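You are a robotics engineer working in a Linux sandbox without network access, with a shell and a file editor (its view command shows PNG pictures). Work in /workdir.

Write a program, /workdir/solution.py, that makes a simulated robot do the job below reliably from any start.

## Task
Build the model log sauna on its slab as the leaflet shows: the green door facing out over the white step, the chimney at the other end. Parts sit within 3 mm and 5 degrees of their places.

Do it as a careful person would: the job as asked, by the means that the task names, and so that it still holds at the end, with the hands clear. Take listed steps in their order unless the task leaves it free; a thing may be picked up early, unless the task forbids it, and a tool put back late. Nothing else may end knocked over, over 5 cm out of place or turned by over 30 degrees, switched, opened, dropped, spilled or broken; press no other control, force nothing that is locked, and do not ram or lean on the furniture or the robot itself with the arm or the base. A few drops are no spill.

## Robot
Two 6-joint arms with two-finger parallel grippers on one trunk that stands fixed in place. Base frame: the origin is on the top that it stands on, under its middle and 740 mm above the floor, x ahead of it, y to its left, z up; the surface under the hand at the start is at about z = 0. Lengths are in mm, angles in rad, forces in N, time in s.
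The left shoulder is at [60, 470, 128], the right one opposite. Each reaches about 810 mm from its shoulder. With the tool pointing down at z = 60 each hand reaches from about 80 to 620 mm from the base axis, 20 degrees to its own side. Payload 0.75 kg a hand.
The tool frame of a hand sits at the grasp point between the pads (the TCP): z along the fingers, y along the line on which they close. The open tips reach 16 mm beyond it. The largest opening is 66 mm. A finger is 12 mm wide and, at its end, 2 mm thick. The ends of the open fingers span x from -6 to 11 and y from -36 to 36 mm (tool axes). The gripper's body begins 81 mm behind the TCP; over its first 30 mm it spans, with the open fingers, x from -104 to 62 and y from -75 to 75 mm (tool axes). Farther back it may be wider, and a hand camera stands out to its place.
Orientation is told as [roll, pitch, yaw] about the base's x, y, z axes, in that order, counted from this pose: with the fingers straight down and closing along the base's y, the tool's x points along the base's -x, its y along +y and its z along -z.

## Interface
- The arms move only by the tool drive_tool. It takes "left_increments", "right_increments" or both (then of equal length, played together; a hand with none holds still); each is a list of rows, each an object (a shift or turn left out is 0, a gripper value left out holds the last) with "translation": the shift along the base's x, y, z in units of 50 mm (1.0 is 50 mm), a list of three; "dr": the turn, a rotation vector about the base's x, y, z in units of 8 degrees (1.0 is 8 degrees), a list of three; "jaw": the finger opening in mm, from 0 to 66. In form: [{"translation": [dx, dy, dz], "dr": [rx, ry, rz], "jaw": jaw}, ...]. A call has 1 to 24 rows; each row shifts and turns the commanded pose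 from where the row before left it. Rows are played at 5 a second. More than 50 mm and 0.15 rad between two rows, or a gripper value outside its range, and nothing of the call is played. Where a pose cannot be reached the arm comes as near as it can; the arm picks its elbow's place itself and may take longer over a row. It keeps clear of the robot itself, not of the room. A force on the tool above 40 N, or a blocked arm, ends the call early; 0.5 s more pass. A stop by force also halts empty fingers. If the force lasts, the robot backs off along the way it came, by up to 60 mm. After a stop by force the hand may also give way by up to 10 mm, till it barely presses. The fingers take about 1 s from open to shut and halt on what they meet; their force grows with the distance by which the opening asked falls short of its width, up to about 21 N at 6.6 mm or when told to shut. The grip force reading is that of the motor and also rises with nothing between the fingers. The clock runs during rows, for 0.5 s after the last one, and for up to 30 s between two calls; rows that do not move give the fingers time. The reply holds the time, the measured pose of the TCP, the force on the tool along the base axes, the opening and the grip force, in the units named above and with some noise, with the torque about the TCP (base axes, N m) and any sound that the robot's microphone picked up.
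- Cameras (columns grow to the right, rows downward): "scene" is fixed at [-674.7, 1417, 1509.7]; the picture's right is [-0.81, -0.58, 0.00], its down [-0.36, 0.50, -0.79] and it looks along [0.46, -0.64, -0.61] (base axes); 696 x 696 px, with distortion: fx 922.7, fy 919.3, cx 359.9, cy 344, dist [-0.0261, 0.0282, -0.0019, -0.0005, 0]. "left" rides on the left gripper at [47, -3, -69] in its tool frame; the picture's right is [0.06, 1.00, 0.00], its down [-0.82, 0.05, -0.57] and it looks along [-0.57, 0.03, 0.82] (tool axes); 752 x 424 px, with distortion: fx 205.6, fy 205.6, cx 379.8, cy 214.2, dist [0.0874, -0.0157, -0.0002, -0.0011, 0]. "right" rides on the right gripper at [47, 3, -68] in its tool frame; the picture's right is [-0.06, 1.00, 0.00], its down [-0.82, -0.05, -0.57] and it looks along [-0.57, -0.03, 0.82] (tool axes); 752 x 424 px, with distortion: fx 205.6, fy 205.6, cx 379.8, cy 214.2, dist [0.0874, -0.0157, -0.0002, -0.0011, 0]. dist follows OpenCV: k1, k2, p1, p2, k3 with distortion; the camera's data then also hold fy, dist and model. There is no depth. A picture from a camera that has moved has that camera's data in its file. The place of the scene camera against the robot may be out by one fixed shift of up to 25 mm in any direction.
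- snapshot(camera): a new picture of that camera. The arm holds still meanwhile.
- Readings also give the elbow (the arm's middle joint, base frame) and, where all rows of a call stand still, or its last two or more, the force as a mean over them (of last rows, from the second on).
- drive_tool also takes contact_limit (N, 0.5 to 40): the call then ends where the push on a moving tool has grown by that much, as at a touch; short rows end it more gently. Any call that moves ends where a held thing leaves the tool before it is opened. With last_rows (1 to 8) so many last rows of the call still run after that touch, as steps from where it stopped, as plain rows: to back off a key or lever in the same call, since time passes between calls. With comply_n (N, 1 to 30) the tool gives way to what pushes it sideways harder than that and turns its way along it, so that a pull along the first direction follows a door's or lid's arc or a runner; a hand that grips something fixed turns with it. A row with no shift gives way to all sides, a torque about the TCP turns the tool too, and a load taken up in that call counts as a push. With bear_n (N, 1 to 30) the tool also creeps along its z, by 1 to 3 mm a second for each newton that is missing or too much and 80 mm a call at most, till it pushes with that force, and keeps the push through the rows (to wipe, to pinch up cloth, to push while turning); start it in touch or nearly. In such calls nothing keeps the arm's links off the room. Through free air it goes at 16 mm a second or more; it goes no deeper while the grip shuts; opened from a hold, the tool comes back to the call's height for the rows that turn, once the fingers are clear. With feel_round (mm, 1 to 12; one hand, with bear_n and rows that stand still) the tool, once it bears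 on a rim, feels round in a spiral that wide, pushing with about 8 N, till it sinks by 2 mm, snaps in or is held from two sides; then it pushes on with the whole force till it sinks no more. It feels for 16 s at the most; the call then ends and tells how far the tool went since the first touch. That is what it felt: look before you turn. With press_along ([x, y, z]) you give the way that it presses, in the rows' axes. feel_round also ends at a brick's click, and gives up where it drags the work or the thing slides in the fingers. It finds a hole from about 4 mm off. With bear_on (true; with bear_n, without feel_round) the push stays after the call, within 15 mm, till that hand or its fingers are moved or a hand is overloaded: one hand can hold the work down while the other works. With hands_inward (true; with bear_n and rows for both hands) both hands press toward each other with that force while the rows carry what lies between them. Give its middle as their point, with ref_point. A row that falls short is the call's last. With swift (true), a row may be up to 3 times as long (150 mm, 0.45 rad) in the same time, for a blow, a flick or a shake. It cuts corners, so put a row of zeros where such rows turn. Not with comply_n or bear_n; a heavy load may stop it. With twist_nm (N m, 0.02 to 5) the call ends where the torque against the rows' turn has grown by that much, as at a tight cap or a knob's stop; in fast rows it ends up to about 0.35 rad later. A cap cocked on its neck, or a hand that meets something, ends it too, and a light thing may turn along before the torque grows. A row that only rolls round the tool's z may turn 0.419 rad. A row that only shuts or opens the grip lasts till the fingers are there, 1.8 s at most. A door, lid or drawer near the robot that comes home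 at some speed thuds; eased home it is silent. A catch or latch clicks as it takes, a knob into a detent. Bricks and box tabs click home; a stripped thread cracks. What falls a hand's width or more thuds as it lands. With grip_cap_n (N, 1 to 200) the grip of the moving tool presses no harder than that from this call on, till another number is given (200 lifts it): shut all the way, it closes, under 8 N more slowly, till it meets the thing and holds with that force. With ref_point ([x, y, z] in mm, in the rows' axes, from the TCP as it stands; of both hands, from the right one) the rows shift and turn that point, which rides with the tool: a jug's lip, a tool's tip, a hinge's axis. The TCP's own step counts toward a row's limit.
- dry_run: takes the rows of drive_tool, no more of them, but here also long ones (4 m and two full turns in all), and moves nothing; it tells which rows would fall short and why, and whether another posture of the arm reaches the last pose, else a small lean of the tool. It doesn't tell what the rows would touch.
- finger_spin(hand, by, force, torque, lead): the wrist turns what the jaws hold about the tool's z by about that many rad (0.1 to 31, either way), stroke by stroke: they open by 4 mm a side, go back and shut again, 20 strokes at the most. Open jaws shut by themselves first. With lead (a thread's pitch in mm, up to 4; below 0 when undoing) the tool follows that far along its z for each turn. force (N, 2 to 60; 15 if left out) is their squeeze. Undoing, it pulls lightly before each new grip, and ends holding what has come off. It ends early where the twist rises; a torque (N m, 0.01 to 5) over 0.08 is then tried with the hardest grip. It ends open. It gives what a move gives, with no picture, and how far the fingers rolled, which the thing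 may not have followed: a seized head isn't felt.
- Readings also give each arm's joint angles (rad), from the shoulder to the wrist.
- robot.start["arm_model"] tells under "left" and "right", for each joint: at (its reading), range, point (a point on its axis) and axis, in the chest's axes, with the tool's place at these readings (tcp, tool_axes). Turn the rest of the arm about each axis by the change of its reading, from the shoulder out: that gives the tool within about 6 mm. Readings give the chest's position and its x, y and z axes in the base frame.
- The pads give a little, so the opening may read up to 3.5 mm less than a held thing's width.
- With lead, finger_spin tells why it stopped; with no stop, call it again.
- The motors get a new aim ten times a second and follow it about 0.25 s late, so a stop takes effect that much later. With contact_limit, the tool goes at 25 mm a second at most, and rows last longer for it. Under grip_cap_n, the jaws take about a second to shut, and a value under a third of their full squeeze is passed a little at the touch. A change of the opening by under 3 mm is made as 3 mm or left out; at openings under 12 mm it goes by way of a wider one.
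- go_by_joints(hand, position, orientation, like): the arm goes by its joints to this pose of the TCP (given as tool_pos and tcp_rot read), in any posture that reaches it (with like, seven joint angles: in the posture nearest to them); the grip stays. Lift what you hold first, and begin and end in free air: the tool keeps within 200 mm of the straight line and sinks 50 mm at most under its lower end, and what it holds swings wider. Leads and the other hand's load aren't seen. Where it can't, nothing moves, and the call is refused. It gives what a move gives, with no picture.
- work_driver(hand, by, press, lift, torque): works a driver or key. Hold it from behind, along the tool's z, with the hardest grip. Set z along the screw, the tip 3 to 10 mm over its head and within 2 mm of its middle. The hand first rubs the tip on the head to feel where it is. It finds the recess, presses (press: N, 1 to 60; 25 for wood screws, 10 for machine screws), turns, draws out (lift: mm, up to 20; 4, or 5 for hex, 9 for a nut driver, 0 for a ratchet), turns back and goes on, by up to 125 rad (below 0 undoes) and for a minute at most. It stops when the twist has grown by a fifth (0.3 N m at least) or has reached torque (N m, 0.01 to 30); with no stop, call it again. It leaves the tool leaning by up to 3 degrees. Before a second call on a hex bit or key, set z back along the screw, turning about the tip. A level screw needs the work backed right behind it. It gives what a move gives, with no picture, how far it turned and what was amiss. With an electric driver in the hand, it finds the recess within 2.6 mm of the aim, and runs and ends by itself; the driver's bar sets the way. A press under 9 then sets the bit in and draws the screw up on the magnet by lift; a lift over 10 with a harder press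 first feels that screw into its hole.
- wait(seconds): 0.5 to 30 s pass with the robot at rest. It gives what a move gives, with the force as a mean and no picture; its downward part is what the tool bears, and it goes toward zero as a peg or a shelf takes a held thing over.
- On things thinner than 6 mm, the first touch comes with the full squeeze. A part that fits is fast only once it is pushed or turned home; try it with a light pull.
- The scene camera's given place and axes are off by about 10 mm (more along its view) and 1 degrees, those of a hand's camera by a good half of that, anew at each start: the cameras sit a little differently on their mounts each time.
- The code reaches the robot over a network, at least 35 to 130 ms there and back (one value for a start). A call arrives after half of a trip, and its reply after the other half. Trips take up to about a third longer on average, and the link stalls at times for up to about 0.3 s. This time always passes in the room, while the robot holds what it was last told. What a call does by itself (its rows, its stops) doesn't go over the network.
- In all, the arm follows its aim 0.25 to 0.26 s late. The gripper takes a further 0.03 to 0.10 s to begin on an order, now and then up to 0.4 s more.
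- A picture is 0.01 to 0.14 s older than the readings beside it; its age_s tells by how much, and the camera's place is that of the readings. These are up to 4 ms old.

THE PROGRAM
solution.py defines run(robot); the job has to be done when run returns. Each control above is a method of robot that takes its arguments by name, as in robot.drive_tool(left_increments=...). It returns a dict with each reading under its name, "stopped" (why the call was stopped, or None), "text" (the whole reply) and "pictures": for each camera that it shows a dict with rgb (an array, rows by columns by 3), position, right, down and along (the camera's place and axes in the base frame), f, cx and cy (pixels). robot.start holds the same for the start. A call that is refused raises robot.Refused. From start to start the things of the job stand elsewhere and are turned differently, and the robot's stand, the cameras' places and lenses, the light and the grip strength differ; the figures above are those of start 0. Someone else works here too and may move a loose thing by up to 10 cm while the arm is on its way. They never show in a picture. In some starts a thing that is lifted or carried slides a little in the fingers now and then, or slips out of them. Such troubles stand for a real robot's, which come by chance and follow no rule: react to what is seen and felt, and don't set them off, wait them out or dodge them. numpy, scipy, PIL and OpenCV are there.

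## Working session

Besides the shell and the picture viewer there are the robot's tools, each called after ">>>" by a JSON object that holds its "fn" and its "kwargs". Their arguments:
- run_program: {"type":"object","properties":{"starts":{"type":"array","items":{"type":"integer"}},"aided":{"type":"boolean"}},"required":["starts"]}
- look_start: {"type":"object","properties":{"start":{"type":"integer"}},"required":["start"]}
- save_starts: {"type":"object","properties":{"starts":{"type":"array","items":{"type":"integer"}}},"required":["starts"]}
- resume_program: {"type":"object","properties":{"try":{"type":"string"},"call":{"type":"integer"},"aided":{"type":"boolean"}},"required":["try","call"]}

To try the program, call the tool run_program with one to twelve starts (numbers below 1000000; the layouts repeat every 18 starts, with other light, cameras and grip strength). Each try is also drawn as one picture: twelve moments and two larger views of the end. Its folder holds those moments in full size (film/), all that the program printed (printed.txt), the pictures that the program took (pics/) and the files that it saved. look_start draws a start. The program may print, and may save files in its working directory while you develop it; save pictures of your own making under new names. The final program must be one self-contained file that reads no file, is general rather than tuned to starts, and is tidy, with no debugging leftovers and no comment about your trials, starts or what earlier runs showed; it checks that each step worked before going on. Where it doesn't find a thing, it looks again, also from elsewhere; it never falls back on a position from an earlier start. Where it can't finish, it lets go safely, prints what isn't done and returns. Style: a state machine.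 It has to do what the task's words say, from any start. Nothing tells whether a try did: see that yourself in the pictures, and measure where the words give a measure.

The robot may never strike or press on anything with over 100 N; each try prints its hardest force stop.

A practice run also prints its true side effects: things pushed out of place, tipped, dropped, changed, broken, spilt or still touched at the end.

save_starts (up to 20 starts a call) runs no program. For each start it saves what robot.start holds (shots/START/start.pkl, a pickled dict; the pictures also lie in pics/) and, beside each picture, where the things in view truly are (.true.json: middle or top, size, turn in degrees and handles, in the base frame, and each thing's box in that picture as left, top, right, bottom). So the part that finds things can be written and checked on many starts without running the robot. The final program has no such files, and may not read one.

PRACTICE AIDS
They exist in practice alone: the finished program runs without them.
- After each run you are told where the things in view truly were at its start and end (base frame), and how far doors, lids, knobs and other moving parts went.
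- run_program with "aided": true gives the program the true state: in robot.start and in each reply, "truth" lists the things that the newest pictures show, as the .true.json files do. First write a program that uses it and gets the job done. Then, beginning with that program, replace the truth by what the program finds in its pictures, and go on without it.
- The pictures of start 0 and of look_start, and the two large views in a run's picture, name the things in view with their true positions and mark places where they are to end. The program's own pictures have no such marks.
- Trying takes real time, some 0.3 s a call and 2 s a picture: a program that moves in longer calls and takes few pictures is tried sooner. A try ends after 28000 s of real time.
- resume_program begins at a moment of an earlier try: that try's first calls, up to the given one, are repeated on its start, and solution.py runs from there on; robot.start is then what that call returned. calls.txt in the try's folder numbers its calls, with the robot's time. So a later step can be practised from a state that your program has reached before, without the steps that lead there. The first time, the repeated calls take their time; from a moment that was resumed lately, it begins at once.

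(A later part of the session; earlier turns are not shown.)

```bash
cd /workdir && ls -la . src dev runs && wc -l src/*.py && cat src/a_head.py src/b_shapes.py
```

```text
.:
total 68
drwxr-xr-x  9 agent agent  4096 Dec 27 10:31 .
drwxr-xr-x 22 root  root   4096 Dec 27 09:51 ..
drwxr-xr-x  2 agent agent  4096 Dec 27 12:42 dev
drwxr-xr-x  2 agent agent  4096 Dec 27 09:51 pics
drwxr-xr-x 19 agent agent  4096 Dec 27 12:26 runs
drwxr-xr-x 40 agent agent  4096 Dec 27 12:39 shots
-rw-r--r--  1 agent agent 30669 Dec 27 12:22 solution.py
drwxr-xr-x  2 agent agent  4096 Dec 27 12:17 src
drwxr-xr-x  3 agent agent  4096 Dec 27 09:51 start0
drwxr-xr-x  2 agent agent  4096 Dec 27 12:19 v

dev:
total 152180
drwxr-xr-x 2 agent agent     4096 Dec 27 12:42 .
drwxr-xr-x 9 agent agent     4096 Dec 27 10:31 ..
-rw-r--r-- 1 agent agent     1671 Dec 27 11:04 arm1.py
-rw-r--r-- 1 agent agent     1691 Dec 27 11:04 arm2.py
-rw-r--r-- 1 agent agent     1191 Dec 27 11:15 arm3.py
-rw-r--r-- 1 agent agent      743 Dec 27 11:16 arm4.py
-rw-r--r-- 1 agent agent      643 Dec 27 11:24 arm5.py
-rw-r--r-- 1 agent agent     1232 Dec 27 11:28 arm6.py
-rw-r--r-- 1 agent agent      528 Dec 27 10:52 ba0.py
-rw-r--r-- 1 agent agent     1787 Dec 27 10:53 ba1.py
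-rw-r--r-- 1 agent agent     3266 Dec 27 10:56 ba2.py
-rw-r--r-- 1 agent agent     1187 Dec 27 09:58 base0.py
-rw-r--r-- 1 agent agent     2407 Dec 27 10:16 base1.py
-rw-r--r-- 1 agent agent     1898 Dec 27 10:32 base2.py
-rw-r--r-- 1 agent agent      687 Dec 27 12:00 cal1.py
-rw-r--r-- 1 agent agent 34032872 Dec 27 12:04 col.npy
-rw-r--r-- 1 agent agent     1857 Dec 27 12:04 col1.py
-rw-r--r-- 1 agent agent 98337011 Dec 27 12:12 edges.pkl
-rw-r--r-- 1 agent agent     1316 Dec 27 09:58 ex1.py
-rw-r--r-- 1 agent agent      747 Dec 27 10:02 ex2.py
-rw-r--r-- 1 agent agent     2009 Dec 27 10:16 ex3.py
-rw-r--r-- 1 agent agent     1519 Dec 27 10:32 ex4.py
-rw-r--r-- 1 agent agent      777 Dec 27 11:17 ex5.py
-rw-r--r-- 1 agent agent     2441 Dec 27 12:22 ex6.py
-rw-r--r-- 1 agent agent     1051 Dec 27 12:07 f1.py
-rw-r--r-- 1 agent agent     1090 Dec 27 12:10 f2.py
-rw-r--r-- 1 agent agent      771 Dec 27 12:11 f3.py
-rw-r--r-- 1 agent agent      477 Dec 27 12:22 f4.py
-rw-r--r-- 1 agent agent      571 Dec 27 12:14 f5.py
-rw-r--r-- 1 agent agent      645 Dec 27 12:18 f6.py
-rw-r--r-- 1 agent agent      496 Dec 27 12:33 f7.py
-rw-r--r-- 1 agent agent 22966298 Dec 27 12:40 fing.pkl
-rw-r--r-- 1 agent agent     3312 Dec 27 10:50 fing.py
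-rw-r--r-- 1 agent agent     1559 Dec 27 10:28 geo.py
-rw-r--r-- 1 agent agent      782 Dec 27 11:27 grip.py
-rw-r--r-- 1 agent agent      160 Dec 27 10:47 hy.py
-rw-r--r-- 1 agent agent      791 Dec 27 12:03 lay.py
-rw-r--r-- 1 agent agent      724 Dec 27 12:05 lf1.py
-rw-r--r-- 1 agent agent      666 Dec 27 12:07 lf2.py
-rw-r--r-- 1 agent agent     3074 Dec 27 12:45 lib.py
-rw-r--r-- 1 agent agent     1106 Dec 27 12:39 m1.py
-rw-r--r-- 1 agent agent      735 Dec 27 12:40 m2.py
-rw-r--r-- 1 agent agent     2704 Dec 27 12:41 m3.py
-rw-r--r-- 1 agent agent      579 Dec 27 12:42 m4.py
-rw-r--r-- 1 agent agent      696 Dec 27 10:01 mont.py
-rw-r--r-- 1 agent agent     6109 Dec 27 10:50 mounts.pkl
-rw-r--r-- 1 agent agent     1175 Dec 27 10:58 ov.py
-rw-r--r-- 1 agent agent     2823 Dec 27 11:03 parts0.pkl
-rw-r--r-- 1 agent agent     2823 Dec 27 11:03 parts10.pkl
-rw-r--r-- 1 agent agent     2823 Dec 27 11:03 parts3.pkl
-rw-r--r-- 1 agent agent      596 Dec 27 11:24 plot.py
-rw-r--r-- 1 agent agent    82239 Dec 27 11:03 poses0.pkl
-rw-r--r-- 1 agent agent    82239 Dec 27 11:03 poses10.pkl
-rw-r--r-- 1 agent agent    82239 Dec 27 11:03 poses3.pkl
-rw-r--r-- 1 agent agent     1464 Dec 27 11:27 reach.py
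-rw-r--r-- 1 agent agent      627 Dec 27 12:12 sh1.py
-rw-r--r-- 1 agent agent     1056 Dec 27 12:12 sh2.py
-rw-r--r-- 1 agent agent      986 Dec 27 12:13 sh3.py
-rw-r--r-- 1 agent agent      828 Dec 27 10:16 sn.py
-rw-r--r-- 1 agent agent     1493 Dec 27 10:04 t1.py
-rw-r--r-- 1 agent agent      657 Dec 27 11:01 zoom.py

runs:
total 76
drwxr-xr-x 19 agent agent 4096 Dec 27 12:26 .
drwxr-xr-x  9 agent agent 4096 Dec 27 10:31 ..
drwxr-xr-x  4 agent agent 4096 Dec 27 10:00 002_start0
drwxr-xr-x  4 agent agent 4096 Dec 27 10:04 003_start0
drwxr-xr-x  4 agent agent 4096 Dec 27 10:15 004_start0
drwxr-xr-x  4 agent agent 4096 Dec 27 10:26 005_start0
drwxr-xr-x  4 agent agent 4096 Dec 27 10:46 006_start0
drwxr-xr-x  4 agent agent 4096 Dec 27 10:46 006_start10
drwxr-xr-x  4 agent agent 4096 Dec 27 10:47 006_start3
drwxr-xr-x  4 agent agent 4096 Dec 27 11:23 007_start0
drwxr-xr-x  4 agent agent 4096 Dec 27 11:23 007_start3
drwxr-xr-x  4 agent agent 4096 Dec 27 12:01 008_start31
drwxr-xr-x  4 agent agent 4096 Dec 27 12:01 009_start24
drwxr-xr-x  4 agent agent 4096 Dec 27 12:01 010_start20
drwxr-xr-x  4 agent agent 4096 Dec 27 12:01 010_start28
drwxr-xr-x  4 agent agent 4096 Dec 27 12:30 011_start37
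drwxr-xr-x  4 agent agent 4096 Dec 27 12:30 011_start44
drwxr-xr-x  4 agent agent 4096 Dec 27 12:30 011_start45
drwxr-xr-x  4 agent agent 4096 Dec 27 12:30 011_start53

src:
total 68
drwxr-xr-x 2 agent agent  4096 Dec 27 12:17 .
drwxr-xr-x 9 agent agent  4096 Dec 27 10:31 ..
-rw-r--r-- 1 agent agent  1539 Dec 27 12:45 a_head.py
-rw-r--r-- 1 agent agent  8467 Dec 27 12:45 b_shapes.py
-rw-r--r-- 1 agent agent  8209 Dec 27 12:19 c_edges.py
-rw-r--r-- 1 agent agent  3207 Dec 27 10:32 d_kin.py
-rw-r--r-- 1 agent agent  6963 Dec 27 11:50 e_arm.py
-rw-r--r-- 1 agent agent 10249 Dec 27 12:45 f_world.py
-rw-r--r-- 1 agent agent  7049 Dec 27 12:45 g_find.py
   64 src/a_head.py
  135 src/b_shapes.py
  137 src/c_edges.py
   63 src/d_kin.py
  142 src/e_arm.py
  209 src/f_world.py
  125 src/g_find.py
  875 total
"""Builds the model log sauna with two arms, guided by their hand cameras."""
import itertools

import cv2
import numpy as np
from scipy.ndimage import distance_transform_edt, map_coordinates, maximum_filter1d
from scipy.optimize import least_squares
from scipy.spatial import ConvexHull
from scipy.spatial.transform import Rotation


# ---------------------------------------------------------------- poses

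def pose(at=(0, 0, 0), turn=(0, 0, 0)):
    """4 x 4 pose from a position and a rotation vector or matrix."""
    T = np.eye(4)
    T[:3, :3] = turn if np.ndim(turn) == 2 else cv2.Rodrigues(np.array(turn, float))[0]
    T[:3, 3] = at
    return T


def flat(x, y, z, yaw):
    return pose((x, y, z), (0, 0, yaw))


def inv(T):
    return pose(-T[:3, :3].T @ T[:3, 3], T[:3, :3].T)


def apply(T, points):
    return np.asarray(points, float) @ T[:3, :3].T + T[:3, 3]


def rotvec(R):
    return Rotation.from_matrix(R[:3, :3]).as_rotvec()


def nudge(step):
    """Pose of a small step (shift, rotation vector)."""
    return pose(step[:3], step[3:])


def step_of(T):
    return np.r_[T[:3, 3], rotvec(T)]


def adjoint(T):
    """Carries a small step from T's own frame into its parent's."""
    R = T[:3, :3]
    return np.block([[R, np.cross(T[:3, 3], R.T).T], [np.zeros((3, 3)), R]])


def yaw_of(T):
    return np.arctan2(T[1, 0], T[0, 0])


def wrap(angle, period=2 * np.pi):
    return (angle + period / 2) % period - period / 2


def unit(v):
    return v / np.maximum(np.linalg.norm(v, axis=-1, keepdims=True), 1e-12)


# ---------------------------------------------------------------- the kit's shapes (mm)

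TABLE, WOOD, PALE, SLATE, WHITE, GREEN, SHINGLE, BRICK, STONE, SOOT, FINGER = range(11)

DIM = dict(half_w=10., half_h=11.7, web=6., round=6.3, notch=10.55, chamfer=1.5, short=55., long=70.,
           slab_x=89.6, slab_y=114.5, slab_t=17.9, house_y=8., step_x=24.9, step_y0=-108., step_y1=-84.5, step_h=7.,
           door_x=17., door_y0=-12.5, door_y1=-4.5, door_z=11.3,
           g_eave=18., g_top=55.7, g_slot=8.3, g_floor=43.5, b_w=7., b_h=8.6, b_web=3.6, b_round=5.5,
           r_x=92.3, r_y=104.9, r_slope=0.54, r_t=4.2, r_board=5.9, r_top=68.3, r_board_y=104.9, s_y=52., s_out=12.8, s_in=10.9,
           s_top=67.5, s_floor=57., c_body=10., c_cap=12., c_cap_t=3.6, c_flue=6., c_h=46.,
           l_lean=170., l_top=295., l_half=210.)


class Shape:
    """A solid made of convex pieces, each given as (material, corner points)."""

    def __init__(self, pieces):
        self.planes, self.materials, ends, normals, owners = [], [], [], [], []
        count = 0
        for index, (material, points) in enumerate(pieces):
            hull = ConvexHull(np.array(points, float))
            self.planes.append(np.unique(hull.equations.round(6), axis=0))
            self.materials.append(material)
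            for face, corners in enumerate(hull.simplices):
                for k, other in enumerate(hull.neighbors[face]):
                    pair = hull.equations[[face, other], :3]
                    if other > face and pair[0] @ pair[1] < 0.9999:
                        ends.append(np.delete(corners, k) + count)
                        normals.append(pair)
                        owners.append(index)
            count += len(points)
        self.points = np.vstack([points for _, points in pieces]).astype(float)
        self.ends, self.normals, self.owners = np.array(ends), np.array(normals), np.array(owners)
        self.sharp = (self.normals[:, 0] * self.normals[:, 1]).sum(1) < 0.65
        self.low, self.high = self.points.min(0), self.points.max(0)
        self.middle = (self.low + self.high) / 2
        wires = [np.linspace(a, b, int(np.linalg.norm(b - a) / 10) + 2) for a, b in self.points[self.ends]]
        self.wires = np.unique(np.vstack(wires).round(), axis=0)

    def depth(self, points):
        """How far points lie inside the solid; below zero, about how far outside."""
        return -np.min([(points @ planes[:, :3].T + planes[:, 3]).max(-1) for planes in self.planes], axis=0)

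    def cast(self, origin, rays):
        """Distance, material and surface normal of each ray's first hit."""
        depth, material, normal = np.full(len(rays), np.inf), np.zeros(len(rays), int), np.zeros((len(rays), 3))
        with np.errstate(divide='ignore', invalid='ignore'):
            a, b = (self.low - origin) / rays, (self.high - origin) / rays
            near = np.flatnonzero(np.minimum(a, b).max(1).clip(0) <= np.maximum(a, b).min(1))
            for planes, made_of in zip(self.planes, self.materials) if len(near) else ():
                slope = rays[near] @ planes[:, :3].T
                reach = -(planes[:, :3] @ origin + planes[:, 3]) / slope
                entries = np.where(slope < 0, reach, -np.inf)
                enter = entries.max(1)
                hit = (enter > 0) & (enter < np.where(slope >= 0, reach, np.inf).min(1)) & (enter < depth[near])
                depth[near[hit]], material[near[hit]] = enter[hit], made_of
                normal[near[hit]] = planes[entries[hit].argmax(1), :3]
        return depth, material, normal


def box(xs, ys, zs):
    return list(itertools.product(xs, ys, zs))


def log_pieces(material, notch_at, half_w, half_h, web, radius, d, floor=-np.inf):
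    """A log along x about its own middle, notched from above and below near both ends."""
    arc = np.radians([0, 30, 60, 90])
    section = [(sy * (half_w - radius + radius * np.cos(a)), max(sz * (half_h - radius + radius * np.sin(a)), floor))
               for sy in (-1, 1) for sz in (-1, 1) for a in arc]
    lip = half_h - d['chamfer']

    def end(x, inward):
        return ([(x, y, np.clip(z, -lip, lip)) for y, z in section]
                + [(x + inward * d['chamfer'], y, z) for y, z in section])

    inner, outer = notch_at - d['notch'], notch_at + d['notch']
    pieces = [end(-inner, 1) + end(inner, -1)]
    for s in (-1, 1):
        pieces.append(end(s * outer, s) + [(s * (notch_at + 25), y, z) for y, z in section])
        pieces.append(box((s * inner, s * outer), (-half_w, half_w), (max(-web, floor), web)))
    return [(material, points) for points in pieces]


def kit(d):
    """The shapes by name. Logs have their origin on their axis, all else under its middle."""
    def log(notch_at, **more):
        return log_pieces(WOOD, notch_at, d['half_w'], d['half_h'], d['web'], d['round'], d, **more)

    def prism(outline, half):
        return [(x, y, z) for x, z in outline for y in (-half, half)]

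    slab = [(SLATE, box((-d['slab_x'], d['slab_x']), (-d['slab_y'], d['slab_y']), (0, d['slab_t']))),
            (WHITE, box((-d['step_x'], d['step_x']), (d['step_y0'], d['step_y1']), (d['slab_t'], d['slab_t'] + d['step_h'])))]
    for s in (-1, 1):
        slab += [(m, np.array(p) + (0, d['house_y'] + s * d['long'], 18)) for m, p in log(d['short'], floor=-1)]
    door = [(GREEN, box((-d['door_x'], d['door_x']), (d['door_y0'], d['door_y1']), (-d['door_z'], d['door_z'])))]
    foot, inner, outer = d['half_h'] - d['web'], d['short'] - d['notch'], d['short'] + d['notch']
    gable = [prism([(-inner, 0), (inner, 0), (inner, foot), (-inner, foot)], 10),
             prism([(-d['g_slot'], foot), (d['g_slot'], foot), (d['g_slot'], d['g_floor']), (-d['g_slot'], d['g_floor'])], 10)]
    roof = [(SHINGLE, box((-d['r_board'], d['r_board']), ys, (d['r_x'] * d['r_slope'], d['r_top'])))
            for ys in ((-d['r_board_y'], d['s_y'] - d['s_out']), (d['s_y'] + d['s_out'], d['r_board_y']))]
    for s in (-1, 1):
        gable.append(prism([(s * outer, 0), (s * 80, 0), (s * 80, foot), (s * outer, foot)], 10))
        gable.append(prism([(s * d['g_slot'], foot), (s * 80, foot), (s * 80, d['g_eave']), (s * d['g_slot'], d['g_top'])], 10))
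        peak, tilt = (d['r_x'] - d['r_t'] * d['r_slope']) * d['r_slope'], d['r_t'] * d['r_slope']
        roof.append((SHINGLE, prism([(0, peak), (0, peak + d['r_t'] + tilt * d['r_slope']), (s * d['r_x'], d['r_t']), (s * (d['r_x'] - tilt), 0)], d['r_y'])))
        wall, around = (s * d['s_in'], s * d['s_out']), (-d['s_out'], d['s_out'])
        for material, heights in ((SOOT, (48, d['s_top'] - 0.1)), (STONE, (d['s_top'] - 0.1, d['s_top']))):
            roof += [(material, np.array(box(*sides, heights)) + (0, d['s_y'], 0)) for sides in ((wall, around), (around, wall))]
    roof.append((SOOT, np.array(box(*[(-d['s_in'], d['s_in'])] * 2, (48, d['s_floor']))) + (0, d['s_y'], 0)))
    body, cap, flue = [(-d[k], d[k]) for k in ('c_body', 'c_cap', 'c_flue')]
    chimney = [(BRICK, box(body, body, (0, d['c_h'] - d['c_cap_t']))), (STONE, box(cap, cap, (d['c_h'] - d['c_cap_t'], d['c_h']))),
               (SOOT, box(flue, flue, (d['c_h'], d['c_h'] + 0.1)))]
    top = (d['l_lean'], d['l_top'])
    leaflet = [(WHITE, prism([(0, 0), (2, 0), top, (top[0] + 2, top[1])], d['l_half'])),
               (WHITE, box((1, 190), (-d['l_half'], d['l_half']), (0, 2)))]
    return dict(slab=slab, long=log(d['long']), short=log(d['short']), door=log(d['short']) + door,
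                gable=[(WOOD, p) for p in gable], roof=roof, chimney=chimney, leaflet=leaflet,
                beam=log_pieces(PALE, d['long'], d['b_w'], d['b_h'], d['b_web'], d['b_round'], d))


KIT = dict(long=6, door=2, short=2, gable=2, beam=1, roof=1, chimney=1)
MARKS = dict(slab=WHITE, door=GREEN, roof=STONE, chimney=SOOT)      # what tells front from back, or top from bottom
SHAPES = {name: Shape(pieces) for name, pieces in kit(DIM).items()}


def finger(s):
    """All of a finger that can block the hand camera's view, in the tool's frame with the jaws shut."""
    tip = [(x, s * y, 15.7) for x in (-2, 8) for y in (0, 1.5)]
    return Shape([(FINGER, tip + [(-26, s * 6, -50), (-26, s * 31, -50), (22, s * 31, -50), (22, s * 6, -50)]),
                  (FINGER, box((-40, 30), (s * 5.5, s * 120), (-47, -100)))])


FINGERS = [finger(-1), finger(1)]
FINGER_RIM = np.array([(-14.41, 3.35, -20), (-1.93, 0, 15.73), (8.04, 0, 15.73), (8.04, 1.38, 15.73), (15.26, 16.69, -20)])
```

```bash
cd /workdir && cat src/c_edges.py src/d_kin.py src/e_arm.py
```

```text
# ---------------------------------------------------------------- outlines in pictures

# Each material's brightness, red-to-green and green-to-blue ratio, as logarithms.
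COLOURS = np.array([(4.85, .18, .29), (4.4, .38, .33), (5.2, .12, .25), (4.4, -.06, -.14), (5.4, 0, -.02),
                    (4.4, -.55, .3), (4.65, 0, -.02), (4.1, .6, .15), (5.1, 0, 0), (4.1, 0, 0), (3.4, .03, .05)])
TO_COLOUR = np.array([(1 / 3, 1 / 3, 1 / 3), (1, -1, 0), (0, 1, -1)])
SHADING = np.diag([.6, .04, .06]) ** 2 + np.outer([0, .045, .075], [0, .045, .075])
BLACK_LEVEL = 12.


class Lens:
    def __init__(self, picture):
        self.focal, self.centre = np.array([picture['f'], picture['fy']]), np.array([picture['cx'], picture['cy']])
        self.dist, self.size = np.array(picture['dist'], float), np.array(picture['rgb'].shape[1::-1])
        matrix = np.array([[self.focal[0], 0, self.centre[0]], [0, self.focal[1], self.centre[1]], [0, 0, 1]])
        grid = np.stack(np.meshgrid(*[np.arange(1.5, n, 4) for n in self.size]), -1)
        until = (cv2.TERM_CRITERIA_COUNT, 50, 0)
        plane = cv2.undistortPointsIter(grid.reshape(-1, 1, 2), matrix, self.dist, None, None, until).reshape(grid.shape)
        self.rays = np.dstack([plane, np.ones(grid.shape[:2])])
        self.widest = (plane ** 2).sum(-1).max()

    def project(self, points):
        """Pixels of points in the camera's frame; far off the picture for those it cannot see."""
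        x, y = np.moveaxis(points[..., :2] / np.maximum(points[..., 2:], 1e-6), -1, 0)
        k1, k2, p1, p2, k3 = self.dist
        r2 = x * x + y * y
        gain = 1 + r2 * (k1 + r2 * (k2 + r2 * k3))
        bent = np.stack([x * gain + 2 * p1 * x * y + p2 * (r2 + 2 * x * x), y * gain + p1 * (r2 + 2 * y * y) + 2 * p2 * x * y], -1)
        return np.where((r2 < self.widest)[..., None], bent * self.focal + self.centre, -1e4)


def sample(image, pixels, border=0):
    """The image's values at any pixels, and the border value outside it."""
    listed = pixels.reshape(-1, 2).astype(np.float32)
    padded = np.resize(listed, (len(listed) // 512 + 1, 512, 2))
    values = cv2.remap(image, padded, None, cv2.INTER_LINEAR, borderValue=(border,) * 4)
    return values.reshape(-1, *image.shape[2:])[:len(listed)].reshape(pixels.shape[:-1] + image.shape[2:])


def cast(scene, rays):
    """First hit of each ray among the (shape, pose in the camera's frame) of a scene."""
    depth, material = np.full(len(rays), np.inf), np.full(len(rays), TABLE)
    normal, index = np.zeros((len(rays), 3)), np.full(len(rays), -1)
    for k, (shape, T) in enumerate(scene):
        d, m, n = shape.cast(inv(T)[:3, 3], rays @ T[:3, :3])
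        hit = d < depth
        depth[hit], material[hit], normal[hit], index[hit] = d[hit], m[hit], n[hit] @ T[:3, :3].T, k
    return depth, material, normal, index


class Outline:
    """Points on the visible edges of some members of a scene, and the materials on both sides."""

    def __init__(self, lens, clear, scene, members, spacing=5.):
        columns = []
        for k in members:
            shape, T = scene[k]
            a, b = shape.points[shape.ends.T]
            facing = np.einsum('efk,ek->ef', shape.normals, inv(T)[:3, 3] - a) > 0
            edges = np.flatnonzero((facing[:, 0] != facing[:, 1]) | (facing[:, 0] & shape.sharp))
            length = np.linalg.norm(b - a, axis=1)[edges]
            counts = np.where(length > 2.4, np.ceil(length / 1.2), 0).astype(int)
            edge = np.repeat(edges, counts)
            share = np.concatenate([np.zeros(0)] + [(np.arange(n) + 0.5) / n for n in counts])
            local = a[edge] + share[:, None] * (b - a)[edge]
            columns.append((np.full(len(edge), k), edge, share, local, apply(T, local), unit(b - a)[edge] @ T[:3, :3].T))
        self.member, self.edge, self.share, self.local, self.point, self.along = map(np.concatenate, zip(*columns))
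        self.pixel = lens.project(self.point)
        self.tangent = (lens.project(self.point + 0.05 * self.along) - self.pixel) / 0.05
        stride = 1.2 * np.linalg.norm(self.tangent, axis=1)
        seen = (self.pixel > 0).all(1) & (self.pixel < lens.size - 1).all(1) & (stride > 0.15) & (stride < 100)
        travelled = np.cumsum(np.where(seen, stride, 0)) // spacing
        self.keep(seen & (np.diff(travelled, prepend=-1) > 0))
        self.keep(sample(clear, self.pixel) > 0.99)
        self.tangent = unit(self.tangent)
        self.normal = self.tangent[:, ::-1] * (1, -1)
        across = unit(np.cross(self.point, self.along))
        rate = ((lens.project(self.point + 0.05 * across) - self.pixel) * self.normal).sum(1) / 0.05
        rate = np.where(abs(rate) > 1e-3, rate, 1e-3)[:, None]
        self.across, self.sight = across / rate, across * rate
        sides = [cast(scene, self.point + s * 0.04 * self.across) for s in (-1, 1)]
        depth, self.material, normal, index = (np.stack(pair, 1) for pair in zip(*sides))
        distance = np.linalg.norm(self.point, axis=1)
        behind = (depth.clip(0, 9) - 1) * distance[:, None]
        near = np.minimum(behind[:, 0], behind[:, 1])
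        self.step = abs(behind[:, 0] - behind[:, 1]) > 3
        differ = self.step | (self.material[:, 0] != self.material[:, 1]) | ((normal[:, 0] * normal[:, 1]).sum(1) < 0.65)
        own = ((index == self.member[:, None]) & (behind < 9)).any(1)
        self.keep((near > -1.5) & own & differ)

    def keep(self, chosen):
        vars(self).update({name: column[chosen] for name, column in vars(self).items()})

    def responses(self, image, clear, reach):
        """Colours and edge strength along each point's normal, in steps of one pixel."""
        offsets = np.arange(-reach - 3, reach + 4)
        line = self.pixel[:, None] + offsets[:, None] * self.normal[:, None]
        profile = sum(sample(image, line + t * self.tangent[:, None], 100) for t in (-1.5, 0, 1.5)) / 3
        slope = profile[:, 2:] - profile[:, :-2]
        level = (profile[:, 2:] + profile[:, :-2]) / 2
        change = COLOURS[self.material[:, 1]] - COLOURS[self.material[:, 0]]
        same = self.material[:, 0] == self.material[:, 1]
        change[same] = (0.4, 0, 0)
        axis = change @ np.linalg.inv(SHADING)
        axis = (axis / (axis * change).sum(1, keepdims=True)) @ TO_COLOUR
        strength = np.einsum('nkc,nc->nk', slope / level, axis)
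        strength[same] = abs(strength[same])
        free = sample(clear, line) > 0.99
        return slope, level, axis, same, np.where(free[:, 2:] & free[:, :-2], strength, 0)

    def match(self, image, clear, reach):
        """Finds each point's edge within its reach (pixels): sets its miss, its weight and its plane of sight."""
        reach = np.broadcast_to(reach, len(self.point))[:, None]
        widest = int(np.ceil(reach.max(initial=1)))
        slope, level, axis, same, strength = self.responses(image, clear, widest)
        offsets, rows = np.arange(-widest, widest + 1), np.arange(len(strength))
        inner = strength[:, 2:-2]
        peaks = inner.clip(0, 1) * (inner >= strength[:, 1:-3]) * (inner >= strength[:, 3:-1]) * (abs(offsets) <= reach + 0.5)
        best = (peaks * np.exp(-0.5 * (offsets / (0.8 * reach)) ** 2)).argmax(1)
        window = slope[rows[:, None], best[:, None] + np.arange(5)] / level[rows, best + 2][:, None]
        fine = np.einsum('nkc,nc->nk', window, axis)
        fine *= np.sign(fine[:, 2:3])
        top = fine[:, 1:4].argmax(1) + 1
        left, middle, right = (fine[rows, top + k] for k in (-1, 0, 1))
        vertex = (0.5 * (left - right) / np.minimum(left - 2 * middle + right, -1e-6)).clip(-0.7, 0.7)
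        self.offset = offsets[best] + top - 2 + vertex
        self.worth = np.where(same, 0.3, 1)
        self.weight = ((peaks[rows, best] - 0.1) / 0.2).clip(0, 1) * self.worth
        sight = unit(np.cross(self.point + self.offset[:, None] * self.across, self.along))
        self.sight = sight / (sight * self.across).sum(1, keepdims=True)
        self.miss = (self.sight * self.point).sum(1)

    def slopes(self):
        """How each point's miss changes as its thing steps along and about the camera's axes."""
        return np.c_[self.sight, np.cross(self.point, self.sight)]


# ---------------------------------------------------------------- arm kinematics

JOINTS = [0, 1, 3, 4, 5, 6]
DOWN = np.diag([-1., 1., -1., 1.])


class Chain:
    """Kinematics of one arm, taken from the robot's own description of it."""

    def __init__(self, start, side):
        model = start['arm_model'][side]
        chest = pose(start['chest position'])
        axes, points = unit(np.array(model['axis'])[JOINTS]), apply(chest, np.array(model['point'])[JOINTS])
        self.limits = np.array(model['range'])[JOINTS]
        T, zero_axes, zero_points = np.eye(4), [], []
        for axis, point, angle in zip(axes, points, np.array(model['at'])[JOINTS]):
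            zero_axes.append(T[:3, :3] @ axis)
            zero_points.append(apply(T, point))
            T = T @ pose(point) @ pose(turn=-angle * axis) @ pose(-point)
        self.sign = np.round(np.sum(zero_axes, axis=1))
        self.shoulder = zero_points[1].round()
        self.upper = (zero_points[2] - self.shoulder) * (1, 0, 1)
        self.fore = np.linalg.norm(zero_points[4] - zero_points[2])
        self.hand = np.linalg.norm(apply(chest, model['tcp']) - points[4])

    def frames(self, q):
        """The frame of each joint and, last, of the tool."""
        T, frames = np.eye(4), []
        offsets = [self.shoulder, (0, 0, 0), self.upper, (0, 0, self.fore), (0, 0, 0), (0, 0, 0)]
        for offset, axis, angle in zip(offsets, np.eye(3)[[2, 1, 1, 2, 1, 2]], q * self.sign):
            T = T @ pose(offset, axis * angle)
            frames.append(T)
        return frames + [T @ pose((0, 0, self.hand))]

    def tool(self, q):
        return self.frames(q)[-1]

    def jacobian(self, q):
        """The tool's step, in its own frame, for a turn of each joint."""
        *joints, tool = self.frames(q)
        return np.array([adjoint(inv(tool) @ T)[:, 3 + k] * s for T, k, s in zip(joints, (2, 1, 1, 2, 1, 2), self.sign)]).T

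    def slack(self, T):
        """How far the wrist could still be stretched out at this tool pose."""
        return np.linalg.norm(self.upper) + self.fore - np.linalg.norm(T[:3, 3] - self.hand * T[:3, 2] - self.shoulder)

    def solve(self, T):
        """Joint angles, elbow up, that reach the pose or come nearest to it."""
        wrist = T[:3, 3] - self.hand * T[:3, 2] - self.shoulder
        upper, far = np.linalg.norm(self.upper), np.linalg.norm(wrist)
        heading, lean = np.arctan2(wrist[1], wrist[0]), np.arctan2(np.hypot(*wrist[:2]), wrist[2])
        first = lean - np.arccos(np.clip((far ** 2 + upper ** 2 - self.fore ** 2) / (2 * far * upper), -1, 1))
        second = lean + np.arccos(np.clip((far ** 2 - upper ** 2 + self.fore ** 2) / (2 * far * self.fore), -1, 1))
        M = (pose(turn=(0, 0, heading)) @ pose(turn=(0, second, 0)))[:3, :3].T @ T[:3, :3]
        shoulder = first - np.arctan2(self.upper[0], self.upper[2])
        return self.sign * [heading, shoulder, second - shoulder, np.arctan2(M[1, 2], M[0, 2]),
                            np.arccos(np.clip(M[2, 2], -1, 1)), np.arctan2(M[2, 1], -M[2, 0])]


def read_tool(reply, side):
    return pose(reply[side + '_tool_pos'], Rotation.from_euler('xyz', reply[side + '_tcp_rot']).as_matrix()) @ DOWN


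# ---------------------------------------------------------------- moving an arm

PLAY = np.array([4.5, 12, 6, 1.5, 1.5, 4]) / 1000      # how far each joint trails its command, rad
SCATTER = np.array([.7, 2, 3, 2.5, 2.5, 3]) / 1000     # how exactly it makes a small step, rad
SLIP = np.array([1.4, 2.5, 3.5, 4, 4, 4]) / 1000     # a joint that has moved this far is sliding, rad
SAG = 9.                                               # how far the tool hangs below its command, mm
OPEN = 66.


class Stopped(Exception):
    """A move ended early: the tool met something or lost what it held."""


def between(A, B, share):
    """The pose that lies this share of the straight way from A to B."""
    turn = pose(turn=share * rotvec(B @ inv(A)))[:3, :3]
    return pose(A[:3, 3] + share * (B[:3, 3] - A[:3, 3]), turn @ A[:3, :3])


def gap(A, B):
    """Shift and turn from A to B along the world's axes."""
    return np.r_[B[:3, 3] - A[:3, 3], rotvec(B @ inv(A))]


def raised(T, height):
    return pose((0, 0, height)) @ T


class Arm:
    """One arm. Poses are true poses in the world; the errors of its readings are learnt from pictures."""

    def __init__(self, robot, side):
        self.robot, self.side, self.sign = robot, side, 1 if side == 'left' else -1
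        self.chain = Chain(robot.start, side)
        self.aim = read_tool(robot.start, side)
        self.errors, self.lead = np.zeros(23), np.zeros(6)
        self.take(robot.start)

    def take(self, reply):
        self.q = self.chain.solve(read_tool(reply, self.side))
        self.width = reply[self.side + '_gripper_width']

    def ends(self):
        """The errors at the shoulder and at the tool."""
        shoulder = pose(self.chain.shoulder)
        return shoulder @ nudge(np.r_[self.errors[6:11], 0]) @ inv(shoulder), nudge(self.errors[11:17] + self.errors[17:])

    def tool(self, q=None):
        base, tip = self.ends()
        return base @ self.chain.tool((self.q if q is None else q) + self.errors[:6]) @ tip

    def sensitivity(self, q):
        """The tool's step, in its own frame, for a change of each error."""
        at_shoulder = adjoint(inv(self.tool(q)) @ pose(self.chain.shoulder))[:, :5]
        return np.hstack([self.chain.jacobian(q + self.errors[:6]), at_shoulder, np.eye(6), np.eye(6)])

    def joints(self, T):
        base, tip = self.ends()
        return self.chain.solve(inv(base) @ T @ inv(tip)) - self.errors[:6]

    def slack(self, T):
        """Reach to spare at this pose, both for the true arm and for its command."""
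        base, tip = self.ends()
        return min(self.chain.slack(inv(base) @ T @ inv(tip)), self.chain.slack(self.chain.tool(self.joints(T))))

    def drive(self, aims, jaw=None, still=0, **options):
        """Plays commanded poses, cut into rows that the robot accepts."""
        rows, q, aimed = [], self.q, self.chain.solve(self.aim)
        for A, B in zip([self.aim] + aims, aims):
            step = gap(A, B)
            count = int(max(np.linalg.norm(step[:3]) / 45, np.linalg.norm(step[3:]) / 0.14)) + 1
            rows += [dict(translation=(step[:3] / 50 / count).tolist(), dr=(step[3:] / np.radians(8) / count).tolist())] * count
        rows += [dict(translation=[0, 0, 0])] * still
        if jaw is not None:
            rows[0] = dict(rows[0], jaw=float(jaw))
        self.aim = aims[-1] if aims else self.aim
        for first in range(0, len(rows), 24):
            reply = self.robot.drive_tool(**{self.side + '_increments': rows[first:first + 24]}, **options)
            self.take(reply)
            if reply['stopped']:
                self.aim, self.lead = read_tool(reply, self.side), np.zeros(6)
                raise Stopped(reply['stopped'])
        moved = self.q - q
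        self.lead = self.lead + self.chain.solve(self.aim) - aimed - moved
        sliding = np.where(abs(moved) > 0.02, 1, np.sign(moved) == np.sign(self.lead)) * abs(moved) > SLIP
        self.lead = np.where(sliding, np.sign(moved) * PLAY, self.lead)

    def travel(self, poses, **options):
        """A long, quick move; it ends within about a centimetre."""
        self.drive([raised(self.chain.tool(self.joints(T)), SAG) for T in poses], **options)
        self.lead = self.lead / 2

    def aims_for(self, steps):
        """Commands for these joint steps from here; each begins by taking up the joints' play."""
        heading = np.sign(steps[-1])
        onward = heading * np.maximum(PLAY - heading * self.lead, np.where(abs(steps[-1]) < SLIP, SLIP / 2, 0))
        way = np.where(heading != 0, onward, self.lead.clip(-0.6 * PLAY, 0.6 * PLAY) - self.lead)
        return [self.chain.tool(self.chain.solve(self.aim) + way + step) for step in steps]

    def glide(self, T, stride=12., **options):
        """A short, straight move; it ends within a few millimetres."""
        here = self.tool()
        count = int(np.linalg.norm(gap(here, T)[:3]) / stride) + 1
        self.drive(self.aims_for([self.joints(between(here, T, (k + 1) / count)) - self.q for k in range(count)]), **options)

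    def settle(self, T, within, point=(0, 0, 0), tries=12):
        """Brings a point of the tool to its place in T, within (x, y, z, roll, pitch, yaw); tells whether it got there."""
        for _ in range(tries):
            here = self.tool() @ pose(point)
            miss = gap(here, T @ pose(point)) / within
            if abs(miss).max() < 1:
                return True
            J = adjoint(pose(turn=here[:3, :3]) @ pose(-np.array(point))) @ self.chain.jacobian(self.q) / np.c_[within]
            self.drive(self.aims_for([self.best_step(J, miss)]))
        return False

    def best_step(self, J, miss):
        """The step that is likely to leave the least of the miss; joints that would only add scatter stay still."""
        choices = []
        for used in list(itertools.product((False, True), repeat=6))[1:]:
            step, used = np.zeros(6), np.array(used)
            step[used] = np.linalg.lstsq(J[:, used], miss, rcond=None)[0]
            scatter = used * (SCATTER + 0.1 * (PLAY - np.sign(step) * self.lead).clip(0) + 0.03 * abs(step))
            choices.append((((J @ step - miss) ** 2).sum() + ((J * scatter) ** 2).sum(), step.tolist()))
        return np.array(min(choices)[1])

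    def above(self, T, height):
        """The pose from which the shoulder alone lowers the tool by this height into T."""
        return self.tool(self.joints(T) - self.dip(T, height))

    def dip(self, T, height):
        return np.eye(6)[1] * height / np.hypot(*(T[:2, 3] - self.chain.shoulder[:2]))

    def lower(self, height):
        """Lowers the tool by the shoulder alone, so that the other joints stay where friction holds them."""
        count = int(abs(height) / 4) + 1
        self.drive(self.aims_for([self.dip(self.tool(), height * (k + 1) / count) for k in range(count)]))

    def jaws(self, width, still=4, **options):
        self.drive([], jaw=width, still=still, **options)
```

```bash
cd /workdir && cat src/f_world.py
```

```text
# ---------------------------------------------------------------- what is known of the world

def spread(shift, lift, tilt, turn):
    """Standard deviations of a pose, from mm (level, up) and degrees (tilt, turn)."""
    return np.r_[shift, shift, lift, np.radians([tilt, tilt, turn])]


ARM_SPREAD = np.r_[np.radians([1.2, .6, .8, 2.5, 2.5, 2.5]), 6, 6, 2, np.radians([.3, .3]), spread(1, 1.2, .25, .1)]
VIEW_SPREAD = spread(.35, .35, .15, .08)
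MOUNT_SPREAD = np.r_[3.5, 3.5, 7, .007, .007, .007]
FITS = 0.46                                            # the least share of a thing's edges that must be found


class Camera:
    """A hand camera. Its true place on the gripper is found from the fingers' outline."""

    def __init__(self, robot, arm):
        picture = robot.start['pictures'][arm.side]
        U, _, V = np.linalg.svd(np.c_[picture['right'], picture['down'], picture['along']])
        self.robot, self.arm, self.lens, self.masks = robot, arm, Lens(picture), {}
        self.mount = inv(read_tool(robot.start, arm.side)) @ pose(picture['position'], U @ V)

    def calibrate(self, views):
        """Takes views at one opening: only the fingers are dark in nearly all of them."""
        red = np.percentile([view.rgb[..., 0] for view in views], 80, axis=0).astype(np.float32)
        red = cv2.resize(red, None, fx=3, fy=3, interpolation=cv2.INTER_CUBIC)
        dark = red < np.percentile(red, [15, 70]).mean() + 4
        distance = (distance_transform_edt(~dark) - distance_transform_edt(dark)) / 3
        rim = np.vstack([np.linspace(*FINGER_RIM[edge], count + 2)[1:-1] for edge, count in (([1, 0], 12), ([1, 2], 5), ([3, 4], 12))])
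        rim = np.vstack([(rim + (0, views[0].width / 2, 0)) * (1, s, 1) for s in (-1, 1)])

        def misses(step):
            pixels = self.lens.project(apply(inv(self.mount @ nudge(step * MOUNT_SPREAD)), rim))
            return np.r_[map_coordinates(distance, 3 * pixels.T[::-1] + 1, order=1, mode='nearest'), step]

        guesses = [np.r_[shift, 0, 0, 0] for shift in itertools.product(np.arange(-3.5, 3.6, 0.7), repeat=3)]
        best = least_squares(misses, min(guesses, key=lambda step: abs(misses(step)).clip(0, 8).sum()), loss='soft_l1')
        self.mount, self.masks = self.mount @ nudge(best.x * MOUNT_SPREAD), {}

    def clear(self, width):
        """1 where the fingers leave the view free."""
        width = 2 * int(width / 2)
        if width not in self.masks:
            fingers = [(shape, inv(self.mount) @ pose((0, s * width / 2, 0))) for shape, s in zip(FINGERS, (-1, 1))]
            free = np.isinf(cast(fingers, self.lens.rays.reshape(-1, 3))[0]).reshape(self.lens.rays.shape[:2])
            free = cv2.resize(free.astype(np.float32), tuple(self.lens.size)) > 0.5
            self.masks[width] = cv2.erode(free.astype(np.float32), np.ones((5, 5)))
        return self.masks[width]

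    def sight(self, tool, width, points):
        """How well points show from this tool pose, leaving other things aside: 1 for all of them from 100 mm."""
        points = apply(inv(tool @ self.mount), points)
        return (sample(self.clear(width), self.lens.project(points)) * 100 / np.linalg.norm(points, axis=1)).mean()

    def shoot(self):
        self.arm.take(self.robot.wait(seconds=0.5))
        return View(self, self.robot.snapshot(camera=self.arm.side)['pictures'][self.arm.side]['rgb'])


class View:
    """A picture with the state of the arm that took it."""

    def __init__(self, camera, rgb):
        self.camera, self.arm, self.lens = camera, camera.arm, camera.lens
        self.rgb, self.q, self.width = rgb, camera.arm.q, camera.arm.width

    def image(self):
        return self.rgb.astype(np.float32) + BLACK_LEVEL

    def clear(self):
        return self.camera.clear(self.width)

    def pose(self):
        return self.arm.tool(self.q) @ self.camera.mount

    def sight(self, points):
        return self.camera.sight(self.arm.tool(self.q), self.width, points)


class Body:
    """A thing. Its pose is kept against its parent: the table (None), the slab or an arm."""

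    def __init__(self, kind):
        self.parent = self.local = None
        self.become(kind)

    def become(self, kind):
        self.kind, self.shape = kind, SHAPES[kind]
        return self

    def pose(self):
        if isinstance(self.parent, Arm):
            return self.parent.tool() @ self.local
        return self.parent.pose() @ self.local if self.parent else self.local


class Tally:
    """Edge points found and expected: those that fix a thing along x, along y and in turn, those of its mark, and all."""

    def __init__(self, sums):
        shares = sums[:, 0] / (sums[:, 1] + 1e-9)
        self.sums, self.score, self.mark, self.seen = sums, (shares[:3].min() + shares[4]) / 2, shares[3], sums[4, 1]


class World:
    """The poses of all things and the errors of both arms, with their joint covariance."""

    def __init__(self, arms):
        self.arms = arms
        self.slab, self.leaflet, self.probe = Body('slab'), Body('leaflet'), Body('long')
        self.parts = [Body(kind) for kind, count in KIT.items() for _ in range(count)]
        owners = arms + [self.slab, self.leaflet, self.probe] + self.parts
        ends = np.cumsum([0] + [len(owner.errors) if owner in arms else 6 for owner in owners])
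        self.rows = {owner: np.arange(a, b) for owner, a, b in zip(owners, ends, ends[1:])}
        self.cov = np.zeros((ends[-1], ends[-1]))
        for arm in arms:
            self.doubt(self.rows[arm][:-6], ARM_SPREAD)

    def known(self):
        return [body for body in [self.slab, self.leaflet, self.probe] + self.parts if body.local is not None]

    def doubt(self, rows, deviations):
        self.cov[rows], self.cov[:, rows] = 0, 0
        self.cov[rows, rows] = deviations ** 2

    def put(self, body, local, deviations, parent=None):
        body.parent, body.local = parent, local
        self.doubt(self.rows[body], deviations)

    def loosen(self, body, deviations):
        """Allows for a move of the thing, by so much along and about its parent's axes."""
        J = adjoint(inv(body.local)) * deviations
        self.cov[np.ix_(self.rows[body], self.rows[body])] += J @ J.T

    def deviations(self, body):
        return np.sqrt(self.cov[self.rows[body], self.rows[body]])

    def state(self):
        return [arm.errors for arm in self.arms], [(body, body.local) for body in self.known()], self.cov.copy()

    def restore(self, state, step=None):
        """Goes back to a state, and on from there by a step."""
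        step = np.zeros(len(self.cov)) if step is None else step
        for arm, errors in zip(self.arms, state[0]):
            arm.errors = errors + step[self.rows[arm]]
        for body, local in state[1]:
            body.local = local @ nudge(step[self.rows[body]])
        self.cov = state[2].copy()

    def trace(self, view, members):
        """The members' outline in a view, and the function that gives its slopes against the whole state."""
        eye = inv(view.pose())
        bodies = self.known()
        poses = [eye @ body.pose() for body in bodies]
        outline = Outline(view.lens, view.clear(), [(body.shape, T) for body, T in zip(bodies, poses)], [bodies.index(m) for m in members])
        outline.body = np.array(bodies, object)[outline.member]
        by_arm = adjoint(inv(view.camera.mount)) @ view.arm.sensitivity(view.q)

        def slopes():
            J, in_camera = np.zeros((len(outline.point), len(self.cov))), outline.slopes()
            for body in members:
                own = np.flatnonzero(outline.body == body)
                J[np.ix_(own, self.rows[body])] = in_camera[own] @ adjoint(eye @ body.pose())
                if body.parent is self.slab:
                    J[np.ix_(own, self.rows[self.slab])] = in_camera[own] @ adjoint(eye @ self.slab.pose())
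                if body.parent is not view.arm:
                    J[np.ix_(own, self.rows[view.arm])] = -in_camera[own] @ by_arm
            return J
        return outline, slopes

    def fit(self, view, members, widest=30.):
        """Updates all that is known from the members' edges in a view. Gives a tally for each of them."""
        view.arm.errors = np.r_[view.arm.errors[:-6], np.zeros(6)]
        self.doubt(self.rows[view.arm][-6:], VIEW_SPREAD)
        before, image, step = self.state(), view.image(), np.zeros(len(self.cov))
        share, rounds_left = 1., 2
        while rounds_left:
            outline, slopes = self.trace(view, members)
            J = slopes()
            reach = (share * np.minimum(2.5 * np.sqrt(((J @ self.cov) * J).sum(1).clip(0)), widest)).clip(2.5)
            outline.match(image, view.clear(), reach)
            J, scale = slopes(), np.maximum(0.7, reach / 3)
            weight = outline.weight / (scale ** 2 + outline.miss ** 2) / 6
            H = J.T @ (J * weight[:, None])
            after = np.linalg.solve(np.eye(len(H)) + self.cov @ H, self.cov)
            step = after @ (H @ step - J.T @ (weight * outline.miss))
            self.restore(before, step)
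            share, rounds_left = share * 0.65, rounds_left - (reach.max(initial=0) < 3)
        self.cov = (after + after.T) / 2
        self.outline = outline
        counts = np.c_[outline.weight * (abs(outline.miss) < 2), outline.worth]
        tallies = {}
        for body in members:
            own, marked = outline.body == body, (outline.material == MARKS.get(body.kind)).any(1)
            tallies[body] = Tally(np.c_[J[:, self.rows[body][[0, 1, 5]]] ** 2, own & marked, own].T @ counts)
        return tallies

    def check(self, view, members, needed=FITS, widest=30.):
        """Like fit, but learns nothing from members that do not fit; they are left out and returned."""
        state, strays = self.state(), []
        while members:
            tallies = self.fit(view, members, widest)
            worst = min(members, key=lambda body: tallies[body].score if tallies[body].seen > 15 else 1)
            if tallies[worst].seen <= 15 or tallies[worst].score >= needed:
                break
            self.restore(state)
            strays.append(worst)
            members = [body for body in members if body is not worst]
        return strays
```

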